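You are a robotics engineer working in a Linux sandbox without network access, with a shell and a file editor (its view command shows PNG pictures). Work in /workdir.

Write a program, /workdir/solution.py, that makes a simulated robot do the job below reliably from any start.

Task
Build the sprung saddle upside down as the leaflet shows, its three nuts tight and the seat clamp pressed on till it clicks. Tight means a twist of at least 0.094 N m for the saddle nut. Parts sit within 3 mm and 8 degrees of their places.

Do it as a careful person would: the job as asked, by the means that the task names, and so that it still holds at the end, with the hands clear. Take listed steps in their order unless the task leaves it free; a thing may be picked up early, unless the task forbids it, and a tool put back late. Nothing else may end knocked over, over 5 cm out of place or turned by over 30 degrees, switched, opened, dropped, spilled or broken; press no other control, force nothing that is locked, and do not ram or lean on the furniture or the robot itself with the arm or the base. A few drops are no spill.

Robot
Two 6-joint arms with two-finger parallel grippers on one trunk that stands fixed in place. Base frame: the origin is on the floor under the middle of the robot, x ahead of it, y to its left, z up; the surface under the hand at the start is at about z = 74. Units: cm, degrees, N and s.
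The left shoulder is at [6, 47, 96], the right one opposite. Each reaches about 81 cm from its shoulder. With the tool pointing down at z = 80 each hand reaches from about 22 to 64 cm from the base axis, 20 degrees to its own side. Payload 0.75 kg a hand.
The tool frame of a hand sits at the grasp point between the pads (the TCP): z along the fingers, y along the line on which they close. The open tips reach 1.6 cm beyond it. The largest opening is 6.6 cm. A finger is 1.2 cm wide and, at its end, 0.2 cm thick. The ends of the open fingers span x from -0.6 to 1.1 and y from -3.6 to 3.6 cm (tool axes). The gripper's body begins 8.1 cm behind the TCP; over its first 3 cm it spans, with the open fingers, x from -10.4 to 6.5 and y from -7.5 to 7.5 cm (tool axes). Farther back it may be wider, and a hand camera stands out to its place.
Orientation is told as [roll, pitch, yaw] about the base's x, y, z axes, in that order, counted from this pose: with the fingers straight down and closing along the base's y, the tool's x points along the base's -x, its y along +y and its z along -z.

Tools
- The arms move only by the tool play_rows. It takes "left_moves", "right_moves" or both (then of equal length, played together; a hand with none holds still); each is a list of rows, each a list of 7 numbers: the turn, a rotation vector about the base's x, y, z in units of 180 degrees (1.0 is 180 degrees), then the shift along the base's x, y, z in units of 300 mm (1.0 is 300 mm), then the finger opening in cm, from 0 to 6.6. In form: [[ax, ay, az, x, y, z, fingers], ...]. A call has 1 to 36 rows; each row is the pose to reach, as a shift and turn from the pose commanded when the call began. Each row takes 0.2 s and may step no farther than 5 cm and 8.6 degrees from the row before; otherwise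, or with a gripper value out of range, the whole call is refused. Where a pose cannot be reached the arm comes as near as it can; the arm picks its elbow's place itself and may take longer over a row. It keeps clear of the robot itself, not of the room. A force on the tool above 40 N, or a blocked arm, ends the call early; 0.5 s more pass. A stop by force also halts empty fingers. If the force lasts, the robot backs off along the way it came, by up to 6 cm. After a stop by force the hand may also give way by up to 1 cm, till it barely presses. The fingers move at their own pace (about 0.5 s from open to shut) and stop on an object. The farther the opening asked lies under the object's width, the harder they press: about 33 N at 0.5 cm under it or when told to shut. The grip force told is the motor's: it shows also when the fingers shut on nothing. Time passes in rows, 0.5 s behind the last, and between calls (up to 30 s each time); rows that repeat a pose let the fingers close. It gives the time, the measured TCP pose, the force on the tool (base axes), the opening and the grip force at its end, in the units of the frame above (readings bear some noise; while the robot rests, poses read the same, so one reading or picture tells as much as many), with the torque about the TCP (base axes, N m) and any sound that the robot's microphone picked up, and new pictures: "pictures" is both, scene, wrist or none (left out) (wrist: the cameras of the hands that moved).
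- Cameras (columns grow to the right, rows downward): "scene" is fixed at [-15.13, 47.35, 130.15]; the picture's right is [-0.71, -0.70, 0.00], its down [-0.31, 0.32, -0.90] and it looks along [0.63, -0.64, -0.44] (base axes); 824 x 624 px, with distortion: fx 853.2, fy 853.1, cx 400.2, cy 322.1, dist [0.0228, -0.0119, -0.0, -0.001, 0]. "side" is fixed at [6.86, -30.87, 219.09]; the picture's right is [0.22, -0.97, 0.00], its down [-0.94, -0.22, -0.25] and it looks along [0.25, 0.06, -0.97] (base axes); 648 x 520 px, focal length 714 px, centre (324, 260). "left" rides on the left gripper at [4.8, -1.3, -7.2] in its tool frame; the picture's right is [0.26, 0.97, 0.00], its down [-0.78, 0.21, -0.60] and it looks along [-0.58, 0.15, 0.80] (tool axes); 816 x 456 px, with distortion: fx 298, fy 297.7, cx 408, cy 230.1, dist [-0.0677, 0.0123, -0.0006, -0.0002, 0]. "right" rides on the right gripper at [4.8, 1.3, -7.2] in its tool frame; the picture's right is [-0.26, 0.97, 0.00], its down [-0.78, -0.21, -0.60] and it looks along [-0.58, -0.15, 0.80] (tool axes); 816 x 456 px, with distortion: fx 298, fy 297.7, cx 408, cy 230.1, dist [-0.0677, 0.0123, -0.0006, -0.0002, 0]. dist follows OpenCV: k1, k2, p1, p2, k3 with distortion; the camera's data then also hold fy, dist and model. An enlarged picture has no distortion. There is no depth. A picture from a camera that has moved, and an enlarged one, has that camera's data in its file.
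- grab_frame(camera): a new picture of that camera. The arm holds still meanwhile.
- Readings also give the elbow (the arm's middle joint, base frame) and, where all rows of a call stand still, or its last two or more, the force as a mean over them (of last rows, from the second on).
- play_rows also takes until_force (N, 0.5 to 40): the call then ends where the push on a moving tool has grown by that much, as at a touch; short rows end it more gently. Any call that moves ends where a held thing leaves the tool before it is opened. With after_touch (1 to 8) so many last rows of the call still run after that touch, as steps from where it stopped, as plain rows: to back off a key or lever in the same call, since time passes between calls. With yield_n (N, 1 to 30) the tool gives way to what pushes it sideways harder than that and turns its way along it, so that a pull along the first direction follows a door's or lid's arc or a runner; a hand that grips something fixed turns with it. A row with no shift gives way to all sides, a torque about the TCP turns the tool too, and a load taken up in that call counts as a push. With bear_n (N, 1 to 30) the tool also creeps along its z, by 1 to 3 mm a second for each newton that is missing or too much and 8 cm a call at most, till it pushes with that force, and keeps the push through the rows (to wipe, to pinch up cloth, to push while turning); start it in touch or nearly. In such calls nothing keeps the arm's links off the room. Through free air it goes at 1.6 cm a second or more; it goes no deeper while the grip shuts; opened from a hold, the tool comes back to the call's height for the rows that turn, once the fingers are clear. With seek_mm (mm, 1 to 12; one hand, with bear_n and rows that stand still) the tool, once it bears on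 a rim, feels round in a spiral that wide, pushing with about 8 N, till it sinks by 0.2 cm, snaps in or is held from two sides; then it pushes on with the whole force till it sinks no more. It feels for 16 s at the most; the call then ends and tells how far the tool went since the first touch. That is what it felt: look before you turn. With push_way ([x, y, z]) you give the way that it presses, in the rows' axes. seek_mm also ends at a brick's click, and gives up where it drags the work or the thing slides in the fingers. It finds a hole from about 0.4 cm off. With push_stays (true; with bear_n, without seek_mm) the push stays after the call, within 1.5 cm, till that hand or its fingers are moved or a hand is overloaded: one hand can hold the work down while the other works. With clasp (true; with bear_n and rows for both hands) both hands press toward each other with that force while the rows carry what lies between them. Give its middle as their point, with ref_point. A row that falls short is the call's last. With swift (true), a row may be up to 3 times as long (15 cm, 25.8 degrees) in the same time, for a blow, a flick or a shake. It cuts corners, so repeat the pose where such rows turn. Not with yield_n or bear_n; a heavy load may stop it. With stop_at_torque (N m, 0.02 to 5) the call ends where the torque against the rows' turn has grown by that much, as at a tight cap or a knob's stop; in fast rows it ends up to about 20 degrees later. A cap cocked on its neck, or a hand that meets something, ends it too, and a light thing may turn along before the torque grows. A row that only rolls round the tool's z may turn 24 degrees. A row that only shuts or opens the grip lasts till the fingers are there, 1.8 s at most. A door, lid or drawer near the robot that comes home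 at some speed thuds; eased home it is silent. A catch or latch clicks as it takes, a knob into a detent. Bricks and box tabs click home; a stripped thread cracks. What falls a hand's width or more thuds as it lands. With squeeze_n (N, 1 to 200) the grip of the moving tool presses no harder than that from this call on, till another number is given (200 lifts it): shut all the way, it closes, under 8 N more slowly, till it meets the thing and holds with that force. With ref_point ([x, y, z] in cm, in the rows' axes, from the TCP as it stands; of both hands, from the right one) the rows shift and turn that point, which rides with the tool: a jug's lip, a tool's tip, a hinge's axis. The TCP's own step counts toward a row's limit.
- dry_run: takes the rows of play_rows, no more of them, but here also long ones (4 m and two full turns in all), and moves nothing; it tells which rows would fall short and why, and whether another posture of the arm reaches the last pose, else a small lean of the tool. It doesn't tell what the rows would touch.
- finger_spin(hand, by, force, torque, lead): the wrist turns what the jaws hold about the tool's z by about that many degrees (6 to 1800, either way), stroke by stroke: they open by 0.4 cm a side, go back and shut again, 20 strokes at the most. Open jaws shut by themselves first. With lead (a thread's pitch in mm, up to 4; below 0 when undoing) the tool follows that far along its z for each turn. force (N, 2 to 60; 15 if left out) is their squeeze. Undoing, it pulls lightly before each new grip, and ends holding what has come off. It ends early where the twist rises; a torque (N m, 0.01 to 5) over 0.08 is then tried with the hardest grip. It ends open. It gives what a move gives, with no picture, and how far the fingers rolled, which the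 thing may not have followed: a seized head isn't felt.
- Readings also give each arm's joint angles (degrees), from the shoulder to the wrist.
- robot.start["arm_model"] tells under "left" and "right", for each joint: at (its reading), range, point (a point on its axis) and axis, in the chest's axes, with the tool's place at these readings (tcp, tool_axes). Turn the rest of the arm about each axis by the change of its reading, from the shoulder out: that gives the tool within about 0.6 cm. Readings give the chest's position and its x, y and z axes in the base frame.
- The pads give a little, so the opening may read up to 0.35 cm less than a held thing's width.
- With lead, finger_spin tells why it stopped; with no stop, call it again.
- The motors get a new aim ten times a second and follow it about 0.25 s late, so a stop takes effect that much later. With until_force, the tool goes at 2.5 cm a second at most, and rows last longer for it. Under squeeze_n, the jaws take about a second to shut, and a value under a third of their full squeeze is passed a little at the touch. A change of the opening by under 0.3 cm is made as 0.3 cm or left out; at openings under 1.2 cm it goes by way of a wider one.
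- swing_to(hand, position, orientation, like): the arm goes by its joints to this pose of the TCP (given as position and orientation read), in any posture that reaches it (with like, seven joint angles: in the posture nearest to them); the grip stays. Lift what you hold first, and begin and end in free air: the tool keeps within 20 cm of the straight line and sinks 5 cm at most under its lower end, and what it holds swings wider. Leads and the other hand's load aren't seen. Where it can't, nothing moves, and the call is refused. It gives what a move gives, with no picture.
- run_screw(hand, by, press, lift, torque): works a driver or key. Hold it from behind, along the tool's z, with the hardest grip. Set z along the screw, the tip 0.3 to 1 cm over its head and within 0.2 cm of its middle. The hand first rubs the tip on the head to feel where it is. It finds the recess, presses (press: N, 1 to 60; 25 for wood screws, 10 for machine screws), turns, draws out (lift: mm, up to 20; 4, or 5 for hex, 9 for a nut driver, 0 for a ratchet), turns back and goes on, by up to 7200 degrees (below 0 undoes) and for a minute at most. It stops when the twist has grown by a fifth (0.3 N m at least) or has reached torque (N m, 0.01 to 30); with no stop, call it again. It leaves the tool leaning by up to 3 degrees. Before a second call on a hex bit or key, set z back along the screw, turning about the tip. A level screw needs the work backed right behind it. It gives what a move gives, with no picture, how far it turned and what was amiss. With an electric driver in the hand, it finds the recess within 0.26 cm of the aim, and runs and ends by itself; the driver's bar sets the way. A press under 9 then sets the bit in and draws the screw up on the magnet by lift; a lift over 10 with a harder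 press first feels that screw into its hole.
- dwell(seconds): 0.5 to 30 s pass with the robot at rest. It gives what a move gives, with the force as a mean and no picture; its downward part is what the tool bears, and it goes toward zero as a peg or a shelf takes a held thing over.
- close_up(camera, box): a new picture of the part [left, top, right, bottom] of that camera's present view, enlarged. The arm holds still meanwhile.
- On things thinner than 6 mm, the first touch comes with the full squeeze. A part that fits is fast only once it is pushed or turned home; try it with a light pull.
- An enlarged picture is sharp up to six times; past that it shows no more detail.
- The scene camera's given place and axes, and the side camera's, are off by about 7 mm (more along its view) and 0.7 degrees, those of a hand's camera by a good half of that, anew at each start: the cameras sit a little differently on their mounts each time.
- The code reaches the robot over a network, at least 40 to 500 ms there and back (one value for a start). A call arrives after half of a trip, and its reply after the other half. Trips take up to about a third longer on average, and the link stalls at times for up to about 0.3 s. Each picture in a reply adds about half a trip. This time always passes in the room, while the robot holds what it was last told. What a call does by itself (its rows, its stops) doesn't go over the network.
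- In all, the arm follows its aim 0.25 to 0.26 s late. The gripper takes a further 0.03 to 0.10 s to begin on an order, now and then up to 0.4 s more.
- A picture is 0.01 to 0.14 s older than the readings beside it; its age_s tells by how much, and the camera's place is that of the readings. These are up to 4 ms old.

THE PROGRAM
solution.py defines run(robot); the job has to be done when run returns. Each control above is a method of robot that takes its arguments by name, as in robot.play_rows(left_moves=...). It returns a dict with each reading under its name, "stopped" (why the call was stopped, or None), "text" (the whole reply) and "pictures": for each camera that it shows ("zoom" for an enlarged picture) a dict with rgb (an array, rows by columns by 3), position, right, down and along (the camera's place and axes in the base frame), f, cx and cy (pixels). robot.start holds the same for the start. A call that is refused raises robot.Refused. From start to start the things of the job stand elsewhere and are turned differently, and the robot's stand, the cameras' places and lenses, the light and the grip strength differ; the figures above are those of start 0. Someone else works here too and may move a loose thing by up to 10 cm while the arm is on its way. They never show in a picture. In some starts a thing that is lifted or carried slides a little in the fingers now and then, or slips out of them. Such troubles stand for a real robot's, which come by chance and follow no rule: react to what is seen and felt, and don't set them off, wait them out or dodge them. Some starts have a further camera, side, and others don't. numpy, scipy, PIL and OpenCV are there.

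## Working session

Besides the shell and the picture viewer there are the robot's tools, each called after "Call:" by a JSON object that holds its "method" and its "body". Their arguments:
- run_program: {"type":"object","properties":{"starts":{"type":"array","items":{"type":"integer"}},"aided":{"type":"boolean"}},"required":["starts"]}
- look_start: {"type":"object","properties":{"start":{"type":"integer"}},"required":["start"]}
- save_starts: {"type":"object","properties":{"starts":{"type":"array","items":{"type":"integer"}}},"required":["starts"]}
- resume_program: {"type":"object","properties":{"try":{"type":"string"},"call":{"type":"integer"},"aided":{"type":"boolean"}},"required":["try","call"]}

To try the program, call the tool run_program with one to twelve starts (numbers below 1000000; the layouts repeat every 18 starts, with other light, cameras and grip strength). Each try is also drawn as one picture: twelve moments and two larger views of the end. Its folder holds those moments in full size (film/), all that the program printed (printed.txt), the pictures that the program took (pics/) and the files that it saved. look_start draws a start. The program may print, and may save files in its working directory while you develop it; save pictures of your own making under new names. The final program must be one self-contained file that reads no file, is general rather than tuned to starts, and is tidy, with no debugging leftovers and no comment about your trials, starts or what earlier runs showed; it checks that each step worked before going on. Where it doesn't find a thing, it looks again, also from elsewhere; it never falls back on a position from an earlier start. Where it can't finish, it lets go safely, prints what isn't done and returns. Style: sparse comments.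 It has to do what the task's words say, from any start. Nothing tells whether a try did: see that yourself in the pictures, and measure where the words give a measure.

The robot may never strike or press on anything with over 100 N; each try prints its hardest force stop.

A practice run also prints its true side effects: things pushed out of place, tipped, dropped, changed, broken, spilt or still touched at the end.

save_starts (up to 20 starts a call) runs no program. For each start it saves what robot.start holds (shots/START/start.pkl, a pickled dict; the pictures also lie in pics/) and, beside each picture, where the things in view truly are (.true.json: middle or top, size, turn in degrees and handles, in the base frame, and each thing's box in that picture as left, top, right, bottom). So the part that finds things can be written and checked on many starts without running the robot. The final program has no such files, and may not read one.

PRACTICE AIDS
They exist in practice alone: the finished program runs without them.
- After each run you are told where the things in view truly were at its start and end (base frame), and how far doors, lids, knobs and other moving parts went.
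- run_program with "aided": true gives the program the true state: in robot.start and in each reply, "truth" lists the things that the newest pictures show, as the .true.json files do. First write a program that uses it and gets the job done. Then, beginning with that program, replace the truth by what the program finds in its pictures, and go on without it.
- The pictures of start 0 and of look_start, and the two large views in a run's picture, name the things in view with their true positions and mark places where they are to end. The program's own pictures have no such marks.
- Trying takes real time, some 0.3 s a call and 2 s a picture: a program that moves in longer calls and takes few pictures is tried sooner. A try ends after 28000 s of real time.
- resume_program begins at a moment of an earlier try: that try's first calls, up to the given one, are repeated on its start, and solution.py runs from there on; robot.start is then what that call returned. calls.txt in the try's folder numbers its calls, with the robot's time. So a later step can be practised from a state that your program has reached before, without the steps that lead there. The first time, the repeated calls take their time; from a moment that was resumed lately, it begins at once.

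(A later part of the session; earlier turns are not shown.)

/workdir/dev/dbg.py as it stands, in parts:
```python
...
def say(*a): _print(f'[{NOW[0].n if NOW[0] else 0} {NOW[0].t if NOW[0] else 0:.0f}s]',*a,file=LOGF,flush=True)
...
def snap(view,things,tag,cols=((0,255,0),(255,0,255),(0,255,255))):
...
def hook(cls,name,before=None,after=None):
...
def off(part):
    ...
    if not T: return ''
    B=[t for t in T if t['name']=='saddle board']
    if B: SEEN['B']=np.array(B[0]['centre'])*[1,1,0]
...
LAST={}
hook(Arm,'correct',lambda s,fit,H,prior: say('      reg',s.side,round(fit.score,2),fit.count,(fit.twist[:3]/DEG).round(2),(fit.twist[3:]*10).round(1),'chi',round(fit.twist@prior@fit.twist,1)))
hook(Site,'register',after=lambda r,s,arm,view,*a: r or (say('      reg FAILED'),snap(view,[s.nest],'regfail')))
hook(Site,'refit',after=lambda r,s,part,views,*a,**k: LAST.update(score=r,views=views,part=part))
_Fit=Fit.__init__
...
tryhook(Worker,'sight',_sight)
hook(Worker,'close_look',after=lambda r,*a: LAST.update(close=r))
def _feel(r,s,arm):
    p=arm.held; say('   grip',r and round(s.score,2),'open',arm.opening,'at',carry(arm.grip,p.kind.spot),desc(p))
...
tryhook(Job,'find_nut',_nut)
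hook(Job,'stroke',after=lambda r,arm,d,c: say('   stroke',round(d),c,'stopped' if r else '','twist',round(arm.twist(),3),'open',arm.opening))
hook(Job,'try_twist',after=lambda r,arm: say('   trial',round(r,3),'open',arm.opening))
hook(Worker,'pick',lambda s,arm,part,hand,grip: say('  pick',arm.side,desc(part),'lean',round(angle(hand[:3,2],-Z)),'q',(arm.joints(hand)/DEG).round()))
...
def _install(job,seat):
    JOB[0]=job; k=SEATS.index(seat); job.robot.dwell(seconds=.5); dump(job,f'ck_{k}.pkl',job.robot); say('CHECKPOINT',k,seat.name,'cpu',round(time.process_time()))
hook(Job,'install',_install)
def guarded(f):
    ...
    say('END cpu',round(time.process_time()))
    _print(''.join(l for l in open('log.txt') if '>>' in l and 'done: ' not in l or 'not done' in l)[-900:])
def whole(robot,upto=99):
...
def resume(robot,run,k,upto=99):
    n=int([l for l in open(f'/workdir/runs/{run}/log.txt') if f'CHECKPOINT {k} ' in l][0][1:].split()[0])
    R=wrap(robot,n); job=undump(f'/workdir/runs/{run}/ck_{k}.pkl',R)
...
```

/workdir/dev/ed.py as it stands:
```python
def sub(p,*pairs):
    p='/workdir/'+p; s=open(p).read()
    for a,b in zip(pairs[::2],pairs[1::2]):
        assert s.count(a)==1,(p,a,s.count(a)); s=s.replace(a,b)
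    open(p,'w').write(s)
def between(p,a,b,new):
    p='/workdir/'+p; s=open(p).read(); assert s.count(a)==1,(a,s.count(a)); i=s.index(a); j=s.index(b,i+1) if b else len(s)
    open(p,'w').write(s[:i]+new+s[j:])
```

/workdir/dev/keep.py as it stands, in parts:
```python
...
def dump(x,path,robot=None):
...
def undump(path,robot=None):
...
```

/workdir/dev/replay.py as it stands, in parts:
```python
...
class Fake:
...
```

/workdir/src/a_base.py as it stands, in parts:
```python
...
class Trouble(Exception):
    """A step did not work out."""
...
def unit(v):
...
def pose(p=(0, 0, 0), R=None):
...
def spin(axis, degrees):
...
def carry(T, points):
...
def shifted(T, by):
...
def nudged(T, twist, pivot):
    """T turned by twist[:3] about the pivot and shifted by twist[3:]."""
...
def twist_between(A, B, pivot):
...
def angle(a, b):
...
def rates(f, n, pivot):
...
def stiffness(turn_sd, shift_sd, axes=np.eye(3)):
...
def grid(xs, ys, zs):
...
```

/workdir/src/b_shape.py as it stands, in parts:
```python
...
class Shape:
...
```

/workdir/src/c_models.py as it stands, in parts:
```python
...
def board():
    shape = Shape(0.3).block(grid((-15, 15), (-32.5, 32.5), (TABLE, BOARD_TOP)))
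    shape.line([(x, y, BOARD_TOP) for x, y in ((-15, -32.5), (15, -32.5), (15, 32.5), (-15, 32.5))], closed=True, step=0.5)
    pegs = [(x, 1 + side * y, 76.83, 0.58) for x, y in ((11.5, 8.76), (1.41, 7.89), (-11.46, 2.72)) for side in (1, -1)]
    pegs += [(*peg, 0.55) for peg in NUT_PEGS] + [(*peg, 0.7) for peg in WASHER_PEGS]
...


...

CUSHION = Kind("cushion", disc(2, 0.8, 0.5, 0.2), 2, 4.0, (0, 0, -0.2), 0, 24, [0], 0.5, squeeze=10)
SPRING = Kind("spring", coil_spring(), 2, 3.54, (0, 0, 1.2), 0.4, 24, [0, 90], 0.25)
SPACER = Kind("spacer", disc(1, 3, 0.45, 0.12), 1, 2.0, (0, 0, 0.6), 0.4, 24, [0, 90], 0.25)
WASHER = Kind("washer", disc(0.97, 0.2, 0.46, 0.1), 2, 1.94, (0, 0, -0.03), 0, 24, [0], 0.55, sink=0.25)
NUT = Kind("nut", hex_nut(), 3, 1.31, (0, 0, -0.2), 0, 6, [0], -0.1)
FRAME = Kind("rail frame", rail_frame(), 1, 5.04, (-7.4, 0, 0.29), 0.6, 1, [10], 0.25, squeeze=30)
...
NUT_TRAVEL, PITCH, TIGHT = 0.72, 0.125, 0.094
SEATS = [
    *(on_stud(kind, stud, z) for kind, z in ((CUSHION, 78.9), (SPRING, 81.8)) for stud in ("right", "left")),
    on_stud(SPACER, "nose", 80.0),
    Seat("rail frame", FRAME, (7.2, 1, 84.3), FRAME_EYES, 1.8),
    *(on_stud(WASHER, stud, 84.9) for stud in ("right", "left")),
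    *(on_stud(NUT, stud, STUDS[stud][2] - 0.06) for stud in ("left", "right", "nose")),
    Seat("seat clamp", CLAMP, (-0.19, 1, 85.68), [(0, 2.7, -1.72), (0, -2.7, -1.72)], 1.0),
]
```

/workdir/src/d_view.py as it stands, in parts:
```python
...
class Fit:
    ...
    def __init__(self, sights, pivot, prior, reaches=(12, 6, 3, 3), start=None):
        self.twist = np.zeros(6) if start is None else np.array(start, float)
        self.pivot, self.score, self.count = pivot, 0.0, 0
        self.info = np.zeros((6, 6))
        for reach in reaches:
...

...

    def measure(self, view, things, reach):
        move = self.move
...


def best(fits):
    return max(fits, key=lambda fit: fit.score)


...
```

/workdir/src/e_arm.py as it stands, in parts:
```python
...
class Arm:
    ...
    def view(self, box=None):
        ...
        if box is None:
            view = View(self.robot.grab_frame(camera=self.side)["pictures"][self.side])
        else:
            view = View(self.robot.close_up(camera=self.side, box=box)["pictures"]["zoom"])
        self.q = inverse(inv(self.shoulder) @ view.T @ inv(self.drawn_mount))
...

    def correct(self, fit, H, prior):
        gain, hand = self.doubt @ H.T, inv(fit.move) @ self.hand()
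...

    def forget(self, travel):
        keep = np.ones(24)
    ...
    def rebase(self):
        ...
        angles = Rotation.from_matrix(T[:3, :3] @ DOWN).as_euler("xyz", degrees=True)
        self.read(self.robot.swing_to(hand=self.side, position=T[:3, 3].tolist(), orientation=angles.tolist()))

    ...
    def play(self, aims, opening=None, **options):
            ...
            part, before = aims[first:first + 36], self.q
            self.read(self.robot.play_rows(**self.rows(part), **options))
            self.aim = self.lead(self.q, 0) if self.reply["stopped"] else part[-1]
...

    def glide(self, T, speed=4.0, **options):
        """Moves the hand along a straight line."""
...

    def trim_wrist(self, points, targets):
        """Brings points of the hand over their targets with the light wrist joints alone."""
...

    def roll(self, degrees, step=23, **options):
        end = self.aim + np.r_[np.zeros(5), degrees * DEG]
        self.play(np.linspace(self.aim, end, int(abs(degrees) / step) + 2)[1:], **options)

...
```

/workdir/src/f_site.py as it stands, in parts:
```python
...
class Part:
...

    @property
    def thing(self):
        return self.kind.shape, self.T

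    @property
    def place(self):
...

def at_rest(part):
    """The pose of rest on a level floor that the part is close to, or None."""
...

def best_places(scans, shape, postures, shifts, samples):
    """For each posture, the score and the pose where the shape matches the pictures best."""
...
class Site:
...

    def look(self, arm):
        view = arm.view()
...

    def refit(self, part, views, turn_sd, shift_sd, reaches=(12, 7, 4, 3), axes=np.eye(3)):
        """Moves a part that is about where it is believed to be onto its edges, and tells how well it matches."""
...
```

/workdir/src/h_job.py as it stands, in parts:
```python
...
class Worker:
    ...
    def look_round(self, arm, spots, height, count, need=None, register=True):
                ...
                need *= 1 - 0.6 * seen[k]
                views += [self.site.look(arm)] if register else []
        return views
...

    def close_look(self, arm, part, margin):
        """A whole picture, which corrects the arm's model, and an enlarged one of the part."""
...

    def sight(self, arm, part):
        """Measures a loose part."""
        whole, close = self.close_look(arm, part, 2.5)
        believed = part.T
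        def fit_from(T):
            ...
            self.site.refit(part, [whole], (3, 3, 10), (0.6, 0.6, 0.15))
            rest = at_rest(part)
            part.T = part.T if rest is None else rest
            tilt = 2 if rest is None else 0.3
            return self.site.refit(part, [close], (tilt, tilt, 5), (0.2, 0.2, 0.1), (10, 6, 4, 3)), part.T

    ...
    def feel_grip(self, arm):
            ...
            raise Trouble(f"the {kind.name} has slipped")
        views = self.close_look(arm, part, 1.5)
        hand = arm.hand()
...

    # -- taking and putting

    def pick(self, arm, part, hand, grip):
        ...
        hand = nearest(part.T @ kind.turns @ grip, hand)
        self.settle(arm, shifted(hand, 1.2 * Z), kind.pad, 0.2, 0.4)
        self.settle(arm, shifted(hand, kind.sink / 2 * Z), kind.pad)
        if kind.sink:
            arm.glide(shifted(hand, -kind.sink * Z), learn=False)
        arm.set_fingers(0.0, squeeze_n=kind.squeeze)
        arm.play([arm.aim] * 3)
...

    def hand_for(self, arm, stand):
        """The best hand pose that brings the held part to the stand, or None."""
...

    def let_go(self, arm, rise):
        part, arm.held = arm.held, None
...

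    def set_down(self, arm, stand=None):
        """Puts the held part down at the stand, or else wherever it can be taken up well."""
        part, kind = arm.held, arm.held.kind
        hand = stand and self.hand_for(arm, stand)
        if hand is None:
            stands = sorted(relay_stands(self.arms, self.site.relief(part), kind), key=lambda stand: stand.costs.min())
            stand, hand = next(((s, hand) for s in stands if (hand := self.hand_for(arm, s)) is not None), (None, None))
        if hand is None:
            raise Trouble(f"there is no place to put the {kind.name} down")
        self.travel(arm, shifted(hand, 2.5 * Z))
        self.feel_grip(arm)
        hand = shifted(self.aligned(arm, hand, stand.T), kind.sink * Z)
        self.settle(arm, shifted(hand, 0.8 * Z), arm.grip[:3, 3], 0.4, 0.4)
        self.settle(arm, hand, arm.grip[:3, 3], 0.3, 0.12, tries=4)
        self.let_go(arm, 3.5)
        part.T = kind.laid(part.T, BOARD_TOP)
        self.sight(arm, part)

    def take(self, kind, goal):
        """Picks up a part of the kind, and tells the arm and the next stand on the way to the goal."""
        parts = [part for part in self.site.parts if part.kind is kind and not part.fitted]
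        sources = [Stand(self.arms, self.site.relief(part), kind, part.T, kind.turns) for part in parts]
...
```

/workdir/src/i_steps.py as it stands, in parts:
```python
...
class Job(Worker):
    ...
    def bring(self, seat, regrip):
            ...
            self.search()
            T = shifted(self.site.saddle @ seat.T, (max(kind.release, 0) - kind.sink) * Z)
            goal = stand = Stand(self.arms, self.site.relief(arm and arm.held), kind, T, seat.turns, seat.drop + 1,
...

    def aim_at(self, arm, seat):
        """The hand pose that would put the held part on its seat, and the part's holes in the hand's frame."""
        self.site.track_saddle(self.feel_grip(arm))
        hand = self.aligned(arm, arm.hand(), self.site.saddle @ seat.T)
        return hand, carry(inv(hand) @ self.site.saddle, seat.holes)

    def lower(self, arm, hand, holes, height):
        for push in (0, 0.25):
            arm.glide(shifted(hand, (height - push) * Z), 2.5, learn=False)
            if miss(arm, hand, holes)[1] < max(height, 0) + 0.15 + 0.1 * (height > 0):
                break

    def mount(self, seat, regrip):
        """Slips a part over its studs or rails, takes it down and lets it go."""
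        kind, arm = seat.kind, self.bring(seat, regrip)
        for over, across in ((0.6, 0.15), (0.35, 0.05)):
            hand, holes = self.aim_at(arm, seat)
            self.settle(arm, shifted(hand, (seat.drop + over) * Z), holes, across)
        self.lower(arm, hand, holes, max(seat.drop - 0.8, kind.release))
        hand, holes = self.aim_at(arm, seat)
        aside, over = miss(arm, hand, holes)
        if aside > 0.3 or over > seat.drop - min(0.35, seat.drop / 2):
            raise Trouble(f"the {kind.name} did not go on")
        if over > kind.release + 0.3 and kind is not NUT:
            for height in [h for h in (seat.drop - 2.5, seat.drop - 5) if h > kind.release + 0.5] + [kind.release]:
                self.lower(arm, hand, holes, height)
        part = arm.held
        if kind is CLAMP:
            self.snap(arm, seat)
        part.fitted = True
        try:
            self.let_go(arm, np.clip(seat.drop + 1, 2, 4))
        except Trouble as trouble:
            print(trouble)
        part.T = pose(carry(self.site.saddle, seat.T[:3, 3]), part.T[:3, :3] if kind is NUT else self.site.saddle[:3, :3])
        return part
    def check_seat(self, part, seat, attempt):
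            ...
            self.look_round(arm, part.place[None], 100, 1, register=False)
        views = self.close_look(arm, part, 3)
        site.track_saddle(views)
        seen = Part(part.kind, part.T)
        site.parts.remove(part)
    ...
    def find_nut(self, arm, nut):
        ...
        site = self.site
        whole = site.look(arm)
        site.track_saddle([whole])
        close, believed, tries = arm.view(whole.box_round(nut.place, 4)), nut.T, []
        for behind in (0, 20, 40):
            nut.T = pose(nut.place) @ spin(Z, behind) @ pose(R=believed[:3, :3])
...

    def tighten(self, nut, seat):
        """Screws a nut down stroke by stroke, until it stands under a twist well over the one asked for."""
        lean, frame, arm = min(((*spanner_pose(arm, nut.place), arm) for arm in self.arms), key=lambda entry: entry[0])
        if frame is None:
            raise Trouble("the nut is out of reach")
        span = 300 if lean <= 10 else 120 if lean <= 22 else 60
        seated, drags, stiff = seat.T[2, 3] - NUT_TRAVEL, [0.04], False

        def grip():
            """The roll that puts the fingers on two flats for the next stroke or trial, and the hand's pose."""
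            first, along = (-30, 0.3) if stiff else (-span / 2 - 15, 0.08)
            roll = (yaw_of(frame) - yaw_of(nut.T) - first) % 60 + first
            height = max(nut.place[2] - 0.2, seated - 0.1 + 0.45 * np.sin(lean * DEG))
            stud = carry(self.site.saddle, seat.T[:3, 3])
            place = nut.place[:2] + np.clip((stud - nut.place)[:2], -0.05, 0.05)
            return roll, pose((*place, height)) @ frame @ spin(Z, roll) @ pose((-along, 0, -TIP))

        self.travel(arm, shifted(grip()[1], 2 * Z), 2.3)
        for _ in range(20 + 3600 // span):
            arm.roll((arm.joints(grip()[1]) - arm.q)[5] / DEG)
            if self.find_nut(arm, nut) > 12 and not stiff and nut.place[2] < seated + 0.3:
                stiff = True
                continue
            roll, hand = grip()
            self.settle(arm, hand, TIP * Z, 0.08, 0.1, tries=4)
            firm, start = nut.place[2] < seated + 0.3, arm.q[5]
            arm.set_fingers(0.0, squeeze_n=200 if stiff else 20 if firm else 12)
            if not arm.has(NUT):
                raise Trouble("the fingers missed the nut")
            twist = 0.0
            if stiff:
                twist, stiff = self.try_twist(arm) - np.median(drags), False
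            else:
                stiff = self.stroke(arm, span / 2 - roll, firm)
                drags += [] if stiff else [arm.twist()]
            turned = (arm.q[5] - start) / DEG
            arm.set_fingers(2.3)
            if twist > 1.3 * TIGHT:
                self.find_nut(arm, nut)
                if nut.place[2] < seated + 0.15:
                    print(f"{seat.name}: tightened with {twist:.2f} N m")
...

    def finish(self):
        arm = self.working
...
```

View /tmp/a.png

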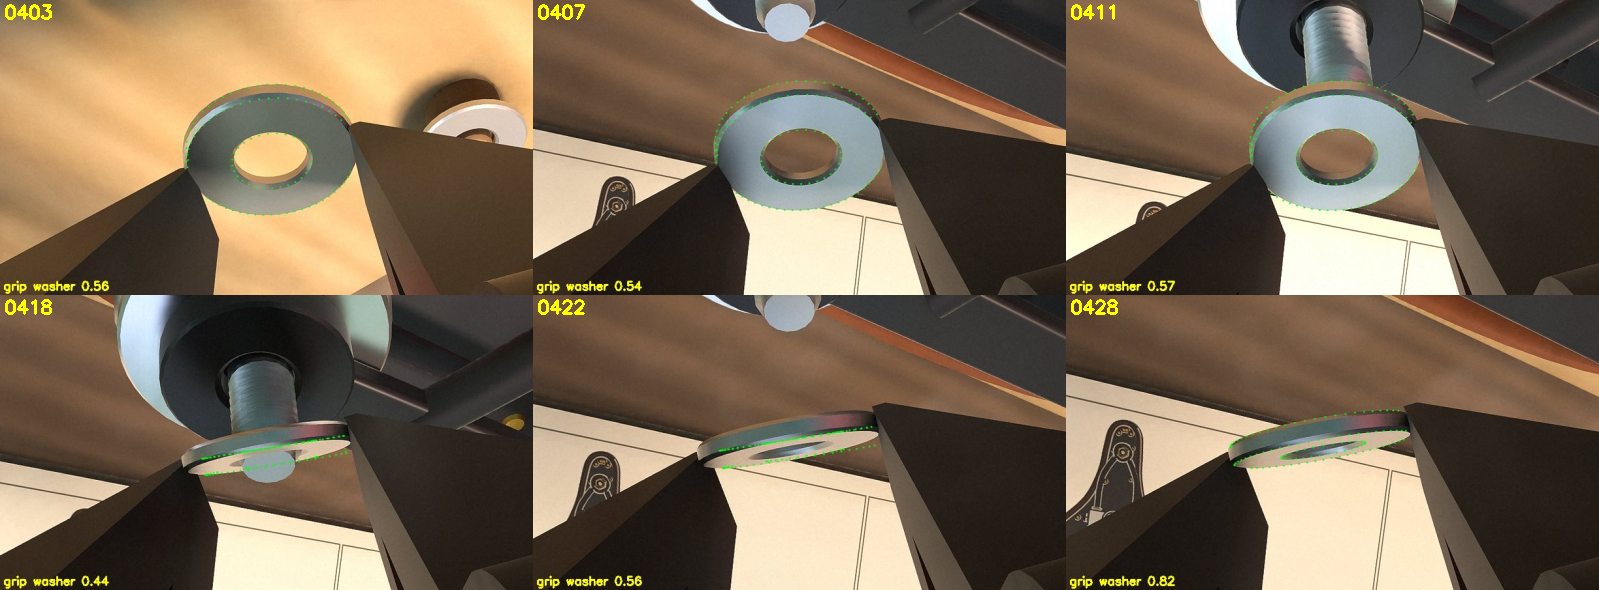

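```bash
cd /workdir; cp -r src /tmp/src_v2; python - <<'EOF'
import sys; sys.path.insert(0,'dev')
from ed import *
sub('src/d_view.py','''        self.pivot, self.score, self.count = pivot, 0.0, 0
''','''        self.pivot, self.prior, self.score, self.count = pivot, prior, 0.0, 0
''','''    def measure(self, view, things, reach):''','''    @property
    def learned(self):
        return self.prior - self.prior @ np.linalg.solve(self.prior + self.info, self.prior)

    def measure(self, view, things, reach):''')
between('src/e_arm.py','    def correct(self','    def forget(','''    def correct(self, fit, own=np.eye(4)):
        """Takes over a fit of things that show elsewhere than expected, apart from a move of their own."""
        H, prior = self.sensitivity(fit.pivot)
        gain, hand = self.doubt @ H.T, own @ inv(fit.move) @ self.hand()
        self.doubt = self.doubt - gain @ fit.learned @ gain.T
        for _ in range(3):
            change = gain @ prior @ twist_between(self.hand(), hand, fit.pivot)
            self.offset, self.slack = self.offset + change[:6], self.slack + change[6:12]
            self.base = self.base @ nudged(np.eye(4), change[12:18], 0 * Z)
            self.flange = self.flange @ nudged(np.eye(4), change[18:], 0 * Z)

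    def loosen(self, degrees, cm):
        """Allows for the board standing that far from where it was taken to be."""
        self.doubt = self.doubt + np.diag(np.r_[np.zeros(14), degrees * DEG, cm, cm, np.zeros(7)] ** 2)

''')
between('src/e_arm.py','    def glide(self','    def trim_wrist(','''    def line_to(self, T, steps):
        start = self.hand()
        twist = twist_between(start, T, start[:3, 3])
        path = self.joints(np.array([nudged(start, u * twist, start[:3, 3]) for u in np.linspace(0, 1, steps + 1)[1:]]))
        path = np.unwrap(np.vstack([self.q, path]), axis=0)[1:]
        if (path < LOW + 2 * DEG).any() or (path > HIGH - 2 * DEG).any():
            raise Trouble(f"the {self.side} arm cannot reach")
        return path

    def glide(self, T, speed=4.0, **options):
        """Moves the hand along a straight line."""
        self.follow(self.line_to(T, 6), speed, **options)

    def bent(self, path, point, by):
        """The path with the light wrist joints bent so that a point of the hand passes by so much to the side."""
        path = path.copy()
        for q, shift in zip(path, by):
            J = rates(lambda d: self.hand(q + np.r_[0 * Z, d, 0]), 2, carry(self.hand(q), point))[3:5]
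            q[3:5] += np.linalg.solve(J.T @ J + np.eye(2), J.T @ shift[:2])
        return path

    def wriggle(self, T, point, radius):
        """Goes slowly to a pose while the wrist circles, so that a hole finds its stud."""
        u = np.linspace(0, 1, 25)[1:, None]
        circles = radius * np.clip(np.minimum(u, 1 - u) * 6, 0, 1) * np.c_[np.cos(7 * np.pi * u), np.sin(7 * np.pi * u)]
        self.follow(self.bent(self.line_to(T, len(u)), point, circles), 5 * radius, learn=False)

    def screw(self, degrees, centre, rest=0, **options):
        """Rolls the hand round a place between the fingers."""
        path = self.q + np.outer(np.linspace(0, degrees * DEG, int(degrees / 7.5) + 2), np.eye(6)[5])
        point = carry(inv(self.hand()), centre)
        path = self.bent(path, point, centre - carry(self.hand(path), [point])[:, 0])
        steps = np.diff(path, axis=0)
        aims = [self.lead(q, way) for q, way in zip(path[1:], np.sign(steps) * (abs(steps) > 0.01 * DEG))]
        self.play(paced([self.aim] + aims + aims[-1:] * rest), **options)

''')
sub('src/e_arm.py','''    def roll(self, degrees, step=23, **options):
        end = self.aim + np.r_[np.zeros(5), degrees * DEG]
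        self.play(np.linspace(self.aim, end, int(abs(degrees) / step) + 2)[1:], **options)''','''    def roll(self, degrees, step=23, rest=0):
        end = self.aim + np.r_[np.zeros(5), degrees * DEG]
        self.play([*np.linspace(self.aim, end, int(abs(degrees) / step) + 2)[1:]] + [end] * rest)''')
sub('src/c_models.py','''    shape.line([(x, y, BOARD_TOP) for x, y in ((-15, -32.5), (15, -32.5), (15, 32.5), (-15, 32.5))], closed=True, step=0.5)
''','''    for z, weight in ((BOARD_TOP, 1), (TABLE, 0.3)):
        shape.line([(x, y, z) for x, y in ((-15, -32.5), (15, -32.5), (15, 32.5), (-15, 32.5))], weight, True, 0.5)
''')
between('src/f_site.py','    def look(self','    def refit(','''    def look(self, arm, part=None, margin=0):
        """A picture, and an enlarged one round a part. They correct the arm's model and the saddle's place."""
        views = [arm.view()]
        self.register(arm, views[0])
        if part:
            views.append(arm.view(views[0].box_round(part.place, 2 * part.kind.radius + margin)))
        self.track_saddle(arm, views)
        return views

    def register(self, arm, view):
        view.screens = view.fingers + self.things() + self.nest[1:]
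        pivot, sights, doubt = carry(view.T, 20 * Z), [(view, self.nest[:1])], arm.doubt
        prior = arm.sensitivity(pivot)[1]
        spread = (np.sqrt(np.diag(np.linalg.inv(prior))) * view.f[0] / [1, 1, 1, 20, 20, 20]).max()
        fit = Fit(sights, pivot, prior, np.geomspace(np.clip(4 * spread, 6, 16), 3, 4).round().astype(int))
        if fit.score < 0.45 and fit.count > 80:
            arm.loosen(1, 0.5)
            steps = np.linspace(-2, 2, 25)
            shifts = grid(steps, steps, [0])
            shift = shifts[Scan(view, 3).scores(self.nest[:1], shifts, 200, whole=False).argmax()]
            wide = best(Fit(sights, pivot, arm.sensitivity(pivot)[1], (14, 9, 6, 4, 3), start)
                        for start in (None, np.r_[0 * Z, shift]))
            fit, arm.doubt = (wide, arm.doubt) if wide.score > max(fit.score + 0.1, 0.4) else (fit, doubt)
        if fit.score > 0.33 and fit.count > 30:
            arm.correct(fit)
        arm.place(view)
        return fit

    def track_saddle(self, arm, views):
        """The saddle has some play in its nest."""
        for view in views:
            view.screens = view.fingers + self.things()
        sights, pivot = [(view, self.nest[1:]) for view in views], carry(self.saddle, PLATE * Z)
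        spread = np.linalg.inv(arm.sensitivity(pivot)[1])
        play = np.diag([0, 0, 0.5 * DEG, 0.1, 0.1, 0]) ** 2
        fit = Fit(sights, pivot, np.linalg.inv(spread + play), (8, 5, 3, 3))
        if fit.score < 0.42 and fit.count > 120:
            steps = np.arange(-1.4, 1.5, 0.15)
            found = best_places([Scan(views[0], 3)], SADDLE, [spin(Z, yaw) for yaw in range(-7, 8)], grid(steps, steps, [0]), 200)
            wide = Fit(sights, pivot, np.linalg.inv(spread + 64 * play), (10, 6, 4, 3), twist_between(self.saddle, found[0][1], pivot))
            fit, play = (wide, 64 * play) if wide.score > fit.score + 0.08 else (fit, play)
        if fit.score > 0.33 and fit.count > 60:
            own = nudged(np.eye(4), play @ fit.prior @ fit.twist, pivot)
            arm.correct(fit, own)
            self.saddle = own @ self.saddle
            for part in self.parts:
                part.T = own @ part.T if part.fitted else part.T
        for view in views:
            arm.place(view)
        return fit

    def find_board(self, arm, view):
        """Searches the arm's picture for the saddle, and counts the arm's place from the board from then on."""
        middle = view.at_height(view.centre, TABLE) * [1, 1, 0]
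        found = best_places([Scan(view, 4)], SADDLE, [pose(middle) @ spin(Z, yaw) for yaw in range(-32, 33, 4)],
                            grid(np.arange(-22, 22, 0.6), np.arange(-30, 30, 0.6), [0]), 120)
        base, doubt, fits = arm.base, arm.doubt, []
        arm.loosen(8, 8)
        for _, T in found[:4]:
            arm.base = inv(T) @ base
            arm.place(view)
            pivot = carry(view.T, 20 * Z)
            fits.append((Fit([(view, self.nest)], pivot, arm.sensitivity(pivot)[1], (20, 16, 12, 8, 6, 4, 3, 3)), arm.base))
        fit, arm.base = max(fits, key=lambda entry: entry[0].score)
        if fit.score < 0.45 or fit.count < 300:
            arm.base, arm.doubt = base, doubt
            return False
        arm.correct(fit)
        arm.place(view)
        self.robot = arm.base @ inv(arm.shoulder)
        return True

''')
sub('src/h_job.py','views += [self.site.look(arm)] if register else []','views += self.site.look(arm) if register else []')
between('src/h_job.py','    def close_look(','    def sight(','')
sub('src/h_job.py','whole, close = self.close_look(arm, part, 2.5)','whole, close = self.site.look(arm, part, 2.5)')
between('src/h_job.py','        views = self.close_look(arm, part, 1.5)','    # -- taking and putting','''        whole, close = views = self.site.look(arm, part, 1.5)
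        hand = arm.hand()
        axes, pad = hand[:3, :3], carry(hand, kind.pad)
        whole.screens = close.screens = close.fingers + self.site.nest[1:]

        def fit_from(T, reaches=(8, 5, 3, 3)):
            T = shifted(T, -carry(inv(hand) @ T, kind.spot)[1] * axes[:, 1])
            fit = Fit([(close, [(kind.shape, T)])], pad, stiffness((2, 6, 2), (0.2, 0.04, 0.2), axes), reaches)
            beyond = carry(inv(hand) @ fit.move @ T, kind.spot)[2] - TIP - 0.35
            return fit.score - (kind is not FRAME) * max(beyond, 0), fit.move @ T

        def climb(T):
            top = max((fit_from(T), fit_from(T, (20, 12, 7, 4, 3))), key=score_of)
            for _ in range(4):
                steps = 0.1 * np.array([X, -X, Z, -Z, 2 * unit(kind.pad - arm.mount[:3, 3]), 2 * unit(arm.mount[:3, 3] - kind.pad)])
                new = max((fit_from(shifted(top[1], axes @ step)) for step in steps), key=score_of)
                if new[0] < top[0] + 0.015:
                    break
                top = new
            return top

        tries = [climb(part.T)]
        if tries[0][0] < 0.6:
            pitched = [nudged(part.T, np.r_[axes[:, 1] * pitch * DEG, 0 * Z], pad) for pitch in range(-54, 55, 6)]
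            slides = grid(np.arange(-1.2, 1.3, 0.08), [0], np.arange(-0.8, 1.3, 0.08)) @ axes.T
            tries += [climb(T) for _, T in best_places([Scan(close, 5)], kind.shape, pitched, slides, 80)[:3]]
        score, part.T = max(tries, key=lambda entry: entry[0] + 0.03 * (entry is tries[0]))
        if score < 0.2:
            raise Trouble(f"it cannot be seen how the {kind.name} sits in the fingers")
        self.score = score
        arm.grip = inv(hand) @ part.T
        return views

''')
sub('src/d_view.py','''def best(fits):''','''def score_of(entry):
    return entry[0]


def best(fits):''')
sub('src/h_job.py','''        self.settle(arm, shifted(hand, 1.2 * Z), kind.pad, 0.2, 0.4)
        self.settle(arm, shifted(hand, kind.sink / 2 * Z), kind.pad)
        if kind.sink:
            arm.glide(shifted(hand, -kind.sink * Z), learn=False)
''','''        room = hand_room(self.site.relief(part), hand, kind.gap, 0)[0] if kind.sink else 1
        self.settle(arm, shifted(hand, 1.2 * Z), kind.pad, 0.2, 0.4)
        if room > kind.sink:
            self.settle(arm, shifted(hand, -kind.sink * Z), kind.pad, 0.07)
        else:
            self.settle(arm, shifted(hand, 0.2 * Z), kind.pad, 0.07)
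            arm.glide(shifted(hand, -kind.sink * Z), learn=False)
''')
between('src/h_job.py','    def hand_for(','    def let_go(','''    def hand_for(self, arm, stand, slant=0):
        """The best hand pose that brings the held part to the stand, or None. It may stay tilted by the slant."""
        kind, pad = arm.held.kind, pose(arm.held.kind.pad)
        hands = stand.T @ stand.turns @ inv(arm.grip) @ pad @ spin(Y, slant) @ inv(pad)
        under = carry(stand.T, kind.corners)[:, 2].min() - carry(hands[0] @ arm.grip, kind.corners)[:, 2].min()
        hands = shifted(hands, (max(under, 0) if slant else 0) * Z)
        hands = np.vstack([shifted(hands, rise * Z) for rise in (0, 0.2, 0.45)])
        costs = hand_costs(arm, self.site.relief(arm.held), hands, kind.gap, stand.rise, 0.15)
        costs += np.repeat([0, 1.5, 4], len(stand.turns))
        return next((hands[k] for k in np.argsort(costs)[:12] if costs[k] < np.inf and arm.clears_robot(hands[k])), None)

''')
between('src/h_job.py','    def set_down(','    def take(','''    def set_down(self, arm, stand=None):
        """Puts the held part down at the stand, or else wherever it can be taken up well."""
        part, kind = arm.held, arm.held.kind
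        hand = stand and self.hand_for(arm, stand)
        if hand is None:
            stands = sorted(relay_stands(self.arms, self.site.relief(part), kind), key=lambda stand: stand.costs.min())
            hands = (self.hand_for(arm, stand, slant) for slant in (0, 15, -15, 30, -30, 50, -50) for stand in stands)
            hand = next((hand for hand in hands if hand is not None), None)
        if hand is None:
            raise Trouble(f"there is no place to put the {kind.name} down")
        T = hand @ arm.grip
        self.travel(arm, shifted(hand, 2.5 * Z))
        self.feel_grip(arm)
        hand = self.aligned(arm, hand, T)
        self.settle(arm, shifted(hand, 0.8 * Z), arm.grip[:3, 3], 0.4, 0.4)
        self.settle(arm, hand, arm.grip[:3, 3], 0.3, 0.12, tries=4)
        self.let_go(arm, 3.5)
        part.T = at_rest(part, 55 if kind.leans else 10, 1.5)
        self.sight(arm, part)

''')
between('src/f_site.py','def at_rest(','def best_places(','''def at_rest(part, degrees=6, cm=0.3):
    """The pose of rest on a level floor that the part is that close to, or else its own."""
    T = part.T
    for rest in part.kind.rests if part.kind is not FRAME else ():
        heading = T[:2, 2 if rest else 0]
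        guess = pose(T[:3, 3]) @ spin(Z, np.arctan2(heading[1], heading[0]) / DEG) @ spin(Y, rest)
        off = min(angle(guess[:3, 2], side * T[:3, 2]) for side in (1, -1))
        guess = part.kind.laid(guess, floor_under(part.place))
        if off < degrees and abs(guess[2, 3] - T[2, 3]) < cm:
            return guess
    return T


''')
sub('src/h_job.py','''            rest = at_rest(part)
            part.T = part.T if rest is None else rest
            tilt = 2 if rest is None else 0.3
''','''            rest = at_rest(part)
            part.T, tilt = rest, 2 if rest is part.T else 0.3
''')
sub('src/c_models.py','24, [0], 0.55, sink=0.25)','24, [0], 0.6, squeeze=25, sink=0.35)','6, [0], -0.1)','6, [0], -0.1, squeeze=25, sink=0.15)',
'(0, 0, 0.6), 0.4, 24, [0, 90], 0.25)','(0, 0, 0.6), 0.4, 24, [0, 90], 0.25, squeeze=25)','(0, 0, 1.2), 0.4, 24, [0, 90], 0.25)','(0, 0, 1.2), 0.4, 24, [0, 90], 0.25, squeeze=20)',
'0.5, squeeze=10)','0.5, squeeze=13)')
sub('src/i_steps.py','(max(kind.release, 0) - kind.sink) * Z','max(kind.release, 0) * Z')
between('src/i_steps.py','    def aim_at(','        part = arm.held\n        if kind is CLAMP','''    def aim_at(self, arm, seat):
        """The hand pose that would put the held part on its seat, and the part's holes in the hand's frame."""
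        site, views = self.site, self.feel_grip(arm)
        host = site.saddle
        if seat.kind is CLAMP:
            frame = next(part for part in site.parts if part.kind is FRAME)
            site.refit(frame, views, (0.2, 0.2, 0.5), (0.1, 0.1, 0.02), (10, 6, 4, 3))
            host = frame.T @ inv(FRAME_SEAT.T)
        hand = self.aligned(arm, arm.hand(), host @ seat.T)
        return hand, carry(inv(hand) @ host, seat.holes)

    def lower(self, arm, hand, holes, height):
        for push in (0, 0.2):
            arm.glide(shifted(hand, (height - push) * Z), 2.5, learn=False)
            if miss(arm, hand, holes)[1] < height + 0.25:
                break

    def mount(self, seat, regrip):
        """Slips a part over its studs or rails, takes it down and lets it go."""
        kind, arm = seat.kind, self.bring(seat, regrip)
        for over, across in ((0.6, 0.15), (0.2, 0.06)):
            hand, holes = self.aim_at(arm, seat)
            self.settle(arm, shifted(hand, (seat.drop + over) * Z), holes, across, tries=6)
        for depth, radius in ((0.42, 0.1), (0.55, 0.2)):
            arm.wriggle(shifted(hand, (seat.drop - depth) * Z), holes.mean(0), radius)
            if miss(arm, hand, holes)[1] < seat.drop - 0.3:
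                break
        hand, holes = self.aim_at(arm, seat)
        aside, over = miss(arm, hand, holes)
        if aside > 0.3 or over > seat.drop - 0.22:
            raise Trouble(f"the {kind.name} did not go on")
        if over > kind.release + 0.25 and kind is not NUT:
            for height in [h for h in (seat.drop - 2.5, seat.drop - 5) if h > kind.release + 0.5] + [kind.release]:
                self.lower(arm, hand, holes, height)
''')
sub('src/c_models.py','''SEATS = [
''','''FRAME_SEAT = Seat("rail frame", FRAME, (7.2, 1, 84.3), FRAME_EYES, 1.8)
SEATS = [
''','''    Seat("rail frame", FRAME, (7.2, 1, 84.3), FRAME_EYES, 1.8),
''','''    FRAME_SEAT,
''','(0, -2.7, -1.72)], 1.0)','(0, -2.7, -1.72)], 0.7)')
sub('src/i_steps.py','''        views = self.close_look(arm, part, 3)
        site.track_saddle(views)
''','''        views = site.look(arm, part, 3)
''','''        whole = site.look(arm)
        site.track_saddle([whole])
        close, believed, tries = arm.view(whole.box_round(nut.place, 4)), nut.T, []
''','''        (whole, close), tries = site.look(arm, nut, 2.4), []
        believed = nut.T
''')
between('src/i_steps.py','    def tighten(','    def finish(','''    def tighten(self, nut, seat):
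        """Screws a nut down stroke by stroke, until it stands under a twist well over the one asked for."""
        lean, frame, arm = min(((*spanner_pose(arm, nut.place), arm) for arm in self.arms), key=score_of)
        if frame is None:
            raise Trouble("the nut is out of reach")
        span = 300 if lean <= 4 else 120 if lean <= 14 else 60
        seated, drags, stiff, wanted = seat.T[2, 3] - NUT_TRAVEL, [0.03], False, 1.6 * TIGHT

        def grip():
            """The roll that puts the fingers on two flats for the next stroke or trial, and the hand's pose."""
            first = -35 if stiff else -span / 2 - 15
            roll = (yaw_of(frame) - yaw_of(nut.T) - first) % 60 + first
            height = max(nut.place[2] - 0.25, seated - 0.12 + 0.5 * np.sin(lean * DEG))
            stud = carry(self.site.saddle, seat.T[:3, 3])
            place = stud[:2] + np.clip((nut.place - stud)[:2], -0.05, 0.05)
            return roll, pose((*place, height)) @ frame @ spin(Z, roll) @ pose(-NUT.pad)

        self.travel(arm, shifted(grip()[1], 2 * Z), 2.3)
        for _ in range(20 + 3600 // span):
            if self.find_nut(arm, nut) > 15 and not stiff and nut.place[2] < seated + 0.2:
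                stiff = True
                arm.roll((arm.joints(grip()[1]) - arm.q)[5] / DEG)
                continue
            roll, hand = grip()
            self.settle(arm, hand, NUT.pad, 0.1, 0.12, tries=4)
            arm.set_fingers(0.0, squeeze_n=200 if stiff else 14)
            if not arm.has(NUT):
                raise Trouble("the fingers missed the nut")
            start, twist, centre = arm.q[5], 0.0, carry(arm.hand(), NUT.pad)
            if stiff:
                twist = self.try_twist(arm, centre, wanted + np.median(drags)) - np.median(drags)
                stiff = twist > 0.6 * TIGHT
            else:
                stiff = self.stroke(arm, span / 2 - roll, centre)
                drags += [] if stiff else [arm.twist()]
            turned = (arm.q[5] - start) / DEG
            arm.set_fingers(2.3)
            arm.glide(shifted(arm.hand(), 0.9 * Z), learn=False)
            sunk = np.clip(nut.place[2] - seated, 0, PITCH * abs(turned) / 360)
            nut.T = shifted(nut.T @ spin(Z, -turned), -sunk * Z)
            if twist > wanted:
                self.find_nut(arm, nut)
                if nut.place[2] < seated + 0.15:
                    print(f"{seat.name}: tightened with {twist:.2f} N m")
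                    return
            wanted = max(wanted - 0.015 * (twist > TIGHT), 1.25 * TIGHT)
            arm.roll((arm.joints(grip()[1]) - arm.q)[5] / DEG)
        raise Trouble("the nut does not get tight")

    @staticmethod
    def stroke(arm, degrees, centre):
        """Tells whether a rising twist ended it."""
        try:
            arm.screw(degrees, centre, stop_at_torque=0.08)
        except Stopped:
            return True
        return False

    @staticmethod
    def try_twist(arm, centre, enough):
        """Turns on in small steps, and tells the highest twist that held through two of them."""
        twists = [0.0]
        while len(twists) < 12 and np.mean(twists[-2:]) < enough and arm.has(NUT):
            arm.roll(2, rest=3)
            twists.append(arm.twist())
        print(np.round(twists, 2))
        return np.convolve(twists, [0.5, 0.5]).max()

''')
sub('dev/dbg.py',"""hook(Arm,'correct',lambda s,fit,H,prior: say('      reg',s.side,round(fit.score,2),fit.count,(fit.twist[:3]/DEG).round(2),(fit.twist[3:]*10).round(1),'chi',round(fit.twist@prior@fit.twist,1)))
hook(Site,'register',after=lambda r,s,arm,view,*a: r or (say('      reg FAILED'),snap(view,[s.nest],'regfail')))
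""","""def _reg(tag,fit,s,arm,view):
    say('      reg',arm.side,tag,round(fit.score,2),fit.count,(fit.twist[:3]/DEG).round(2),(fit.twist[3:]*10).round(1),'chi',round(fit.twist@fit.prior@fit.twist,1))
    if fit.score<=.33 and fit.count>80: say('      reg FAILED',tag); snap(view,[s.nest],'regfail')
hook(Site,'register',after=lambda r,s,arm,view: _reg('board',r,s,arm,view))
hook(Site,'track_saddle',after=lambda r,s,arm,views: _reg('saddle',r,s,arm,views[0]))
FOLLOW=open('follow.pkl','wb'); _follow=Arm.follow
def follow(s,path,*a,**k):
    q0,trim=s.q,s.trim.copy(); _follow(s,path,*a,**k); pickle.dump((NOW[0].n,s.side,q0,np.atleast_2d(path),trim,s.q,sys._getframe(1).f_code.co_name),FOLLOW); FOLLOW.flush()
Arm.follow=follow
hook(Arm,'wriggle',after=lambda r,arm,T,point,radius: say('     wriggled',radius,(10*(carry(arm.hand(),point)-carry(T,point))).round(1)))
""","hook(Worker,'close_look',after=lambda r,*a: LAST.update(close=r))\n","",
"say('   stroke',round(d),c,","say('   stroke',round(d),","after=lambda r,arm: say('   trial'","after=lambda r,arm,*a: say('   trial'",
"if '>>' in l and 'done: ' not in l or","if '>>' in l and 'done: ' not in l and '>> [' not in l or")
EOF
cat > dev/r2.py <<'EOF'
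# replay of the registration chain
from replay import *
from keep import *
import time
for run in sys.argv[1:]:
    R=Fake(run); L=[l for l in open(f'/workdir/runs/{run}/log.txt') if 'CHECKPOINT' in l]; ns=[int(l[1:].split()[0]) for l in L]
    job=undump(f'/workdir/runs/{run}/ck_0.pkl',R); site=job.site; rows=[]; B=None; t=time.process_time()
    for i in range(ns[0]+1,len(R.H)):
        name,kw,r,f=R.H[i]; R.i=i
        if i in ns:
            old=undump(f'/workdir/runs/{run}/ck_{ns.index(i)}.pkl',R).site
            for p in old.parts: p.T=site.saddle@inv(old.saddle)@p.T if p.fitted else p.T
            site.parts=old.parts
        if name in('play_rows','swing_to'):
            for a in job.arms: q=a.q; a.read(r); a.forget(norm((a.q-q)*[1,1,1,1,1,.3]))
        if name=='grab_frame':
            a=job.arms[kw['camera']=='right']; v=[a.view()]; f1=site.register(a,v[0])
            if R.H[i+1][0]=='close_up': R.i=i+1; v.append(a.view([0]))
            f2=site.track_saddle(a,v); T={t['name']:t for t in r.get('truth') or []}; e=[np.nan]*3
            if 'saddle top' in T and 'saddle board' in T:
                d=np.subtract(T['saddle top']['centre'],T['saddle board']['centre']); e=[*(carry(site.saddle,[-.4,1,0])-d)[:2],yaw_of(site.saddle)-T['saddle top']['yaw']+T['saddle board']['yaw']]
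            rows.append([i,f1.score,f1.count,f1.twist@f1.prior@f1.twist,f2.score,f2.count,f2.twist@f2.prior@f2.twist,*e])
    A=np.array(rows); print(run,len(A),'cpu',round(time.process_time()-t)); 
    print(' pct 2,10,50,90,98\n',np.nanpercentile(A[:,1:],[2,10,50,90,98],axis=0)); print(A[(A[:,1]<.35)|(A[:,4]<.35)&(A[:,5]>100)|(A[:,3]>25)|(A[:,6]>25)][:14])
EOF
(python dev/r2.py 020_start2 > /tmp/o1 & python dev/r2.py 020_start6 >/tmp/o2; wait); cat /tmp/o1 /tmp/o2
```

```text
020_start2 137 cpu 25
 pct 2,10,50,90,98
 [[  0.01  54.44   0.     0.     0.     0.    -0.78  -0.15  -1.78]
 [  0.03  98.6    0.     0.01  58.     0.01  -0.68  -0.06  -0.86]
 [  0.58 165.     0.17   0.47 226.     0.18  -0.02   0.01  -0.28]
 [  0.88 258.4    1.37   0.7  503.4    1.96   0.12   0.1    0.93]
 [  0.91 331.56   2.45   0.74 713.64   4.5    0.83   0.19   1.3 ]]
[[ 84.     0.12 298.     0.43   0.06 527.     0.18  -0.07   0.07   0.29]
 [ 92.     0.03  93.     0.03   0.01 200.     0.01  -0.07   0.07   0.29]
 [ 96.     0.04 108.     0.04   0.01 207.     0.01  -0.07   0.07   0.29]
 [103.     0.04 107.     0.01   0.01 202.     0.    -0.07   0.07   0.29]
 [110.     0.04 106.     0.04   0.01 202.     0.    -0.17  -0.03   0.29]
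 [153.     0.03 225.     0.02   0.22 640.     6.24  -0.05  -0.01  -0.56]
 [160.     0.03 170.     0.01   0.04 345.     0.33  -0.05  -0.01  -0.56]
 [164.     0.05 166.     0.01   0.03 328.     0.01  -0.05  -0.01  -0.56]
 [167.     0.08  99.     0.04   0.28 484.     3.27  -0.05  -0.01  -0.56]
 [172.     0.12 104.     0.01   0.29 491.     3.52  -0.05  -0.01  -0.56]
 [186.     0.1  146.     0.65   0.22 179.     1.02   0.02  -0.     0.77]
 [193.     0.05 135.     0.08   0.05 403.     0.34   0.02  -0.     0.77]
 [197.     0.02 124.     0.     0.05 395.     0.17   0.02  -0.     0.77]
 [201.     0.06 116.     0.09   0.04 383.     0.1    0.02  -0.     0.77]]
020_start6 107 cpu 11
 pct 2,10,50,90,98
 [[  0.58  51.12   0.05   0.     0.     0.    -0.16  -0.08  -0.49]
 [  0.66 108.6    0.13   0.     0.     0.    -0.12  -0.06  -0.41]
 [  0.85 167.     0.57   0.64 279.     0.2   -0.03  -0.01  -0.05]
 [  0.91 265.8    2.62   0.71 784.     0.79   0.01   0.02   0.53]
 [  0.94 278.88   4.63   0.75 921.24   1.63   0.02   0.04   0.9 ]]
[]
```

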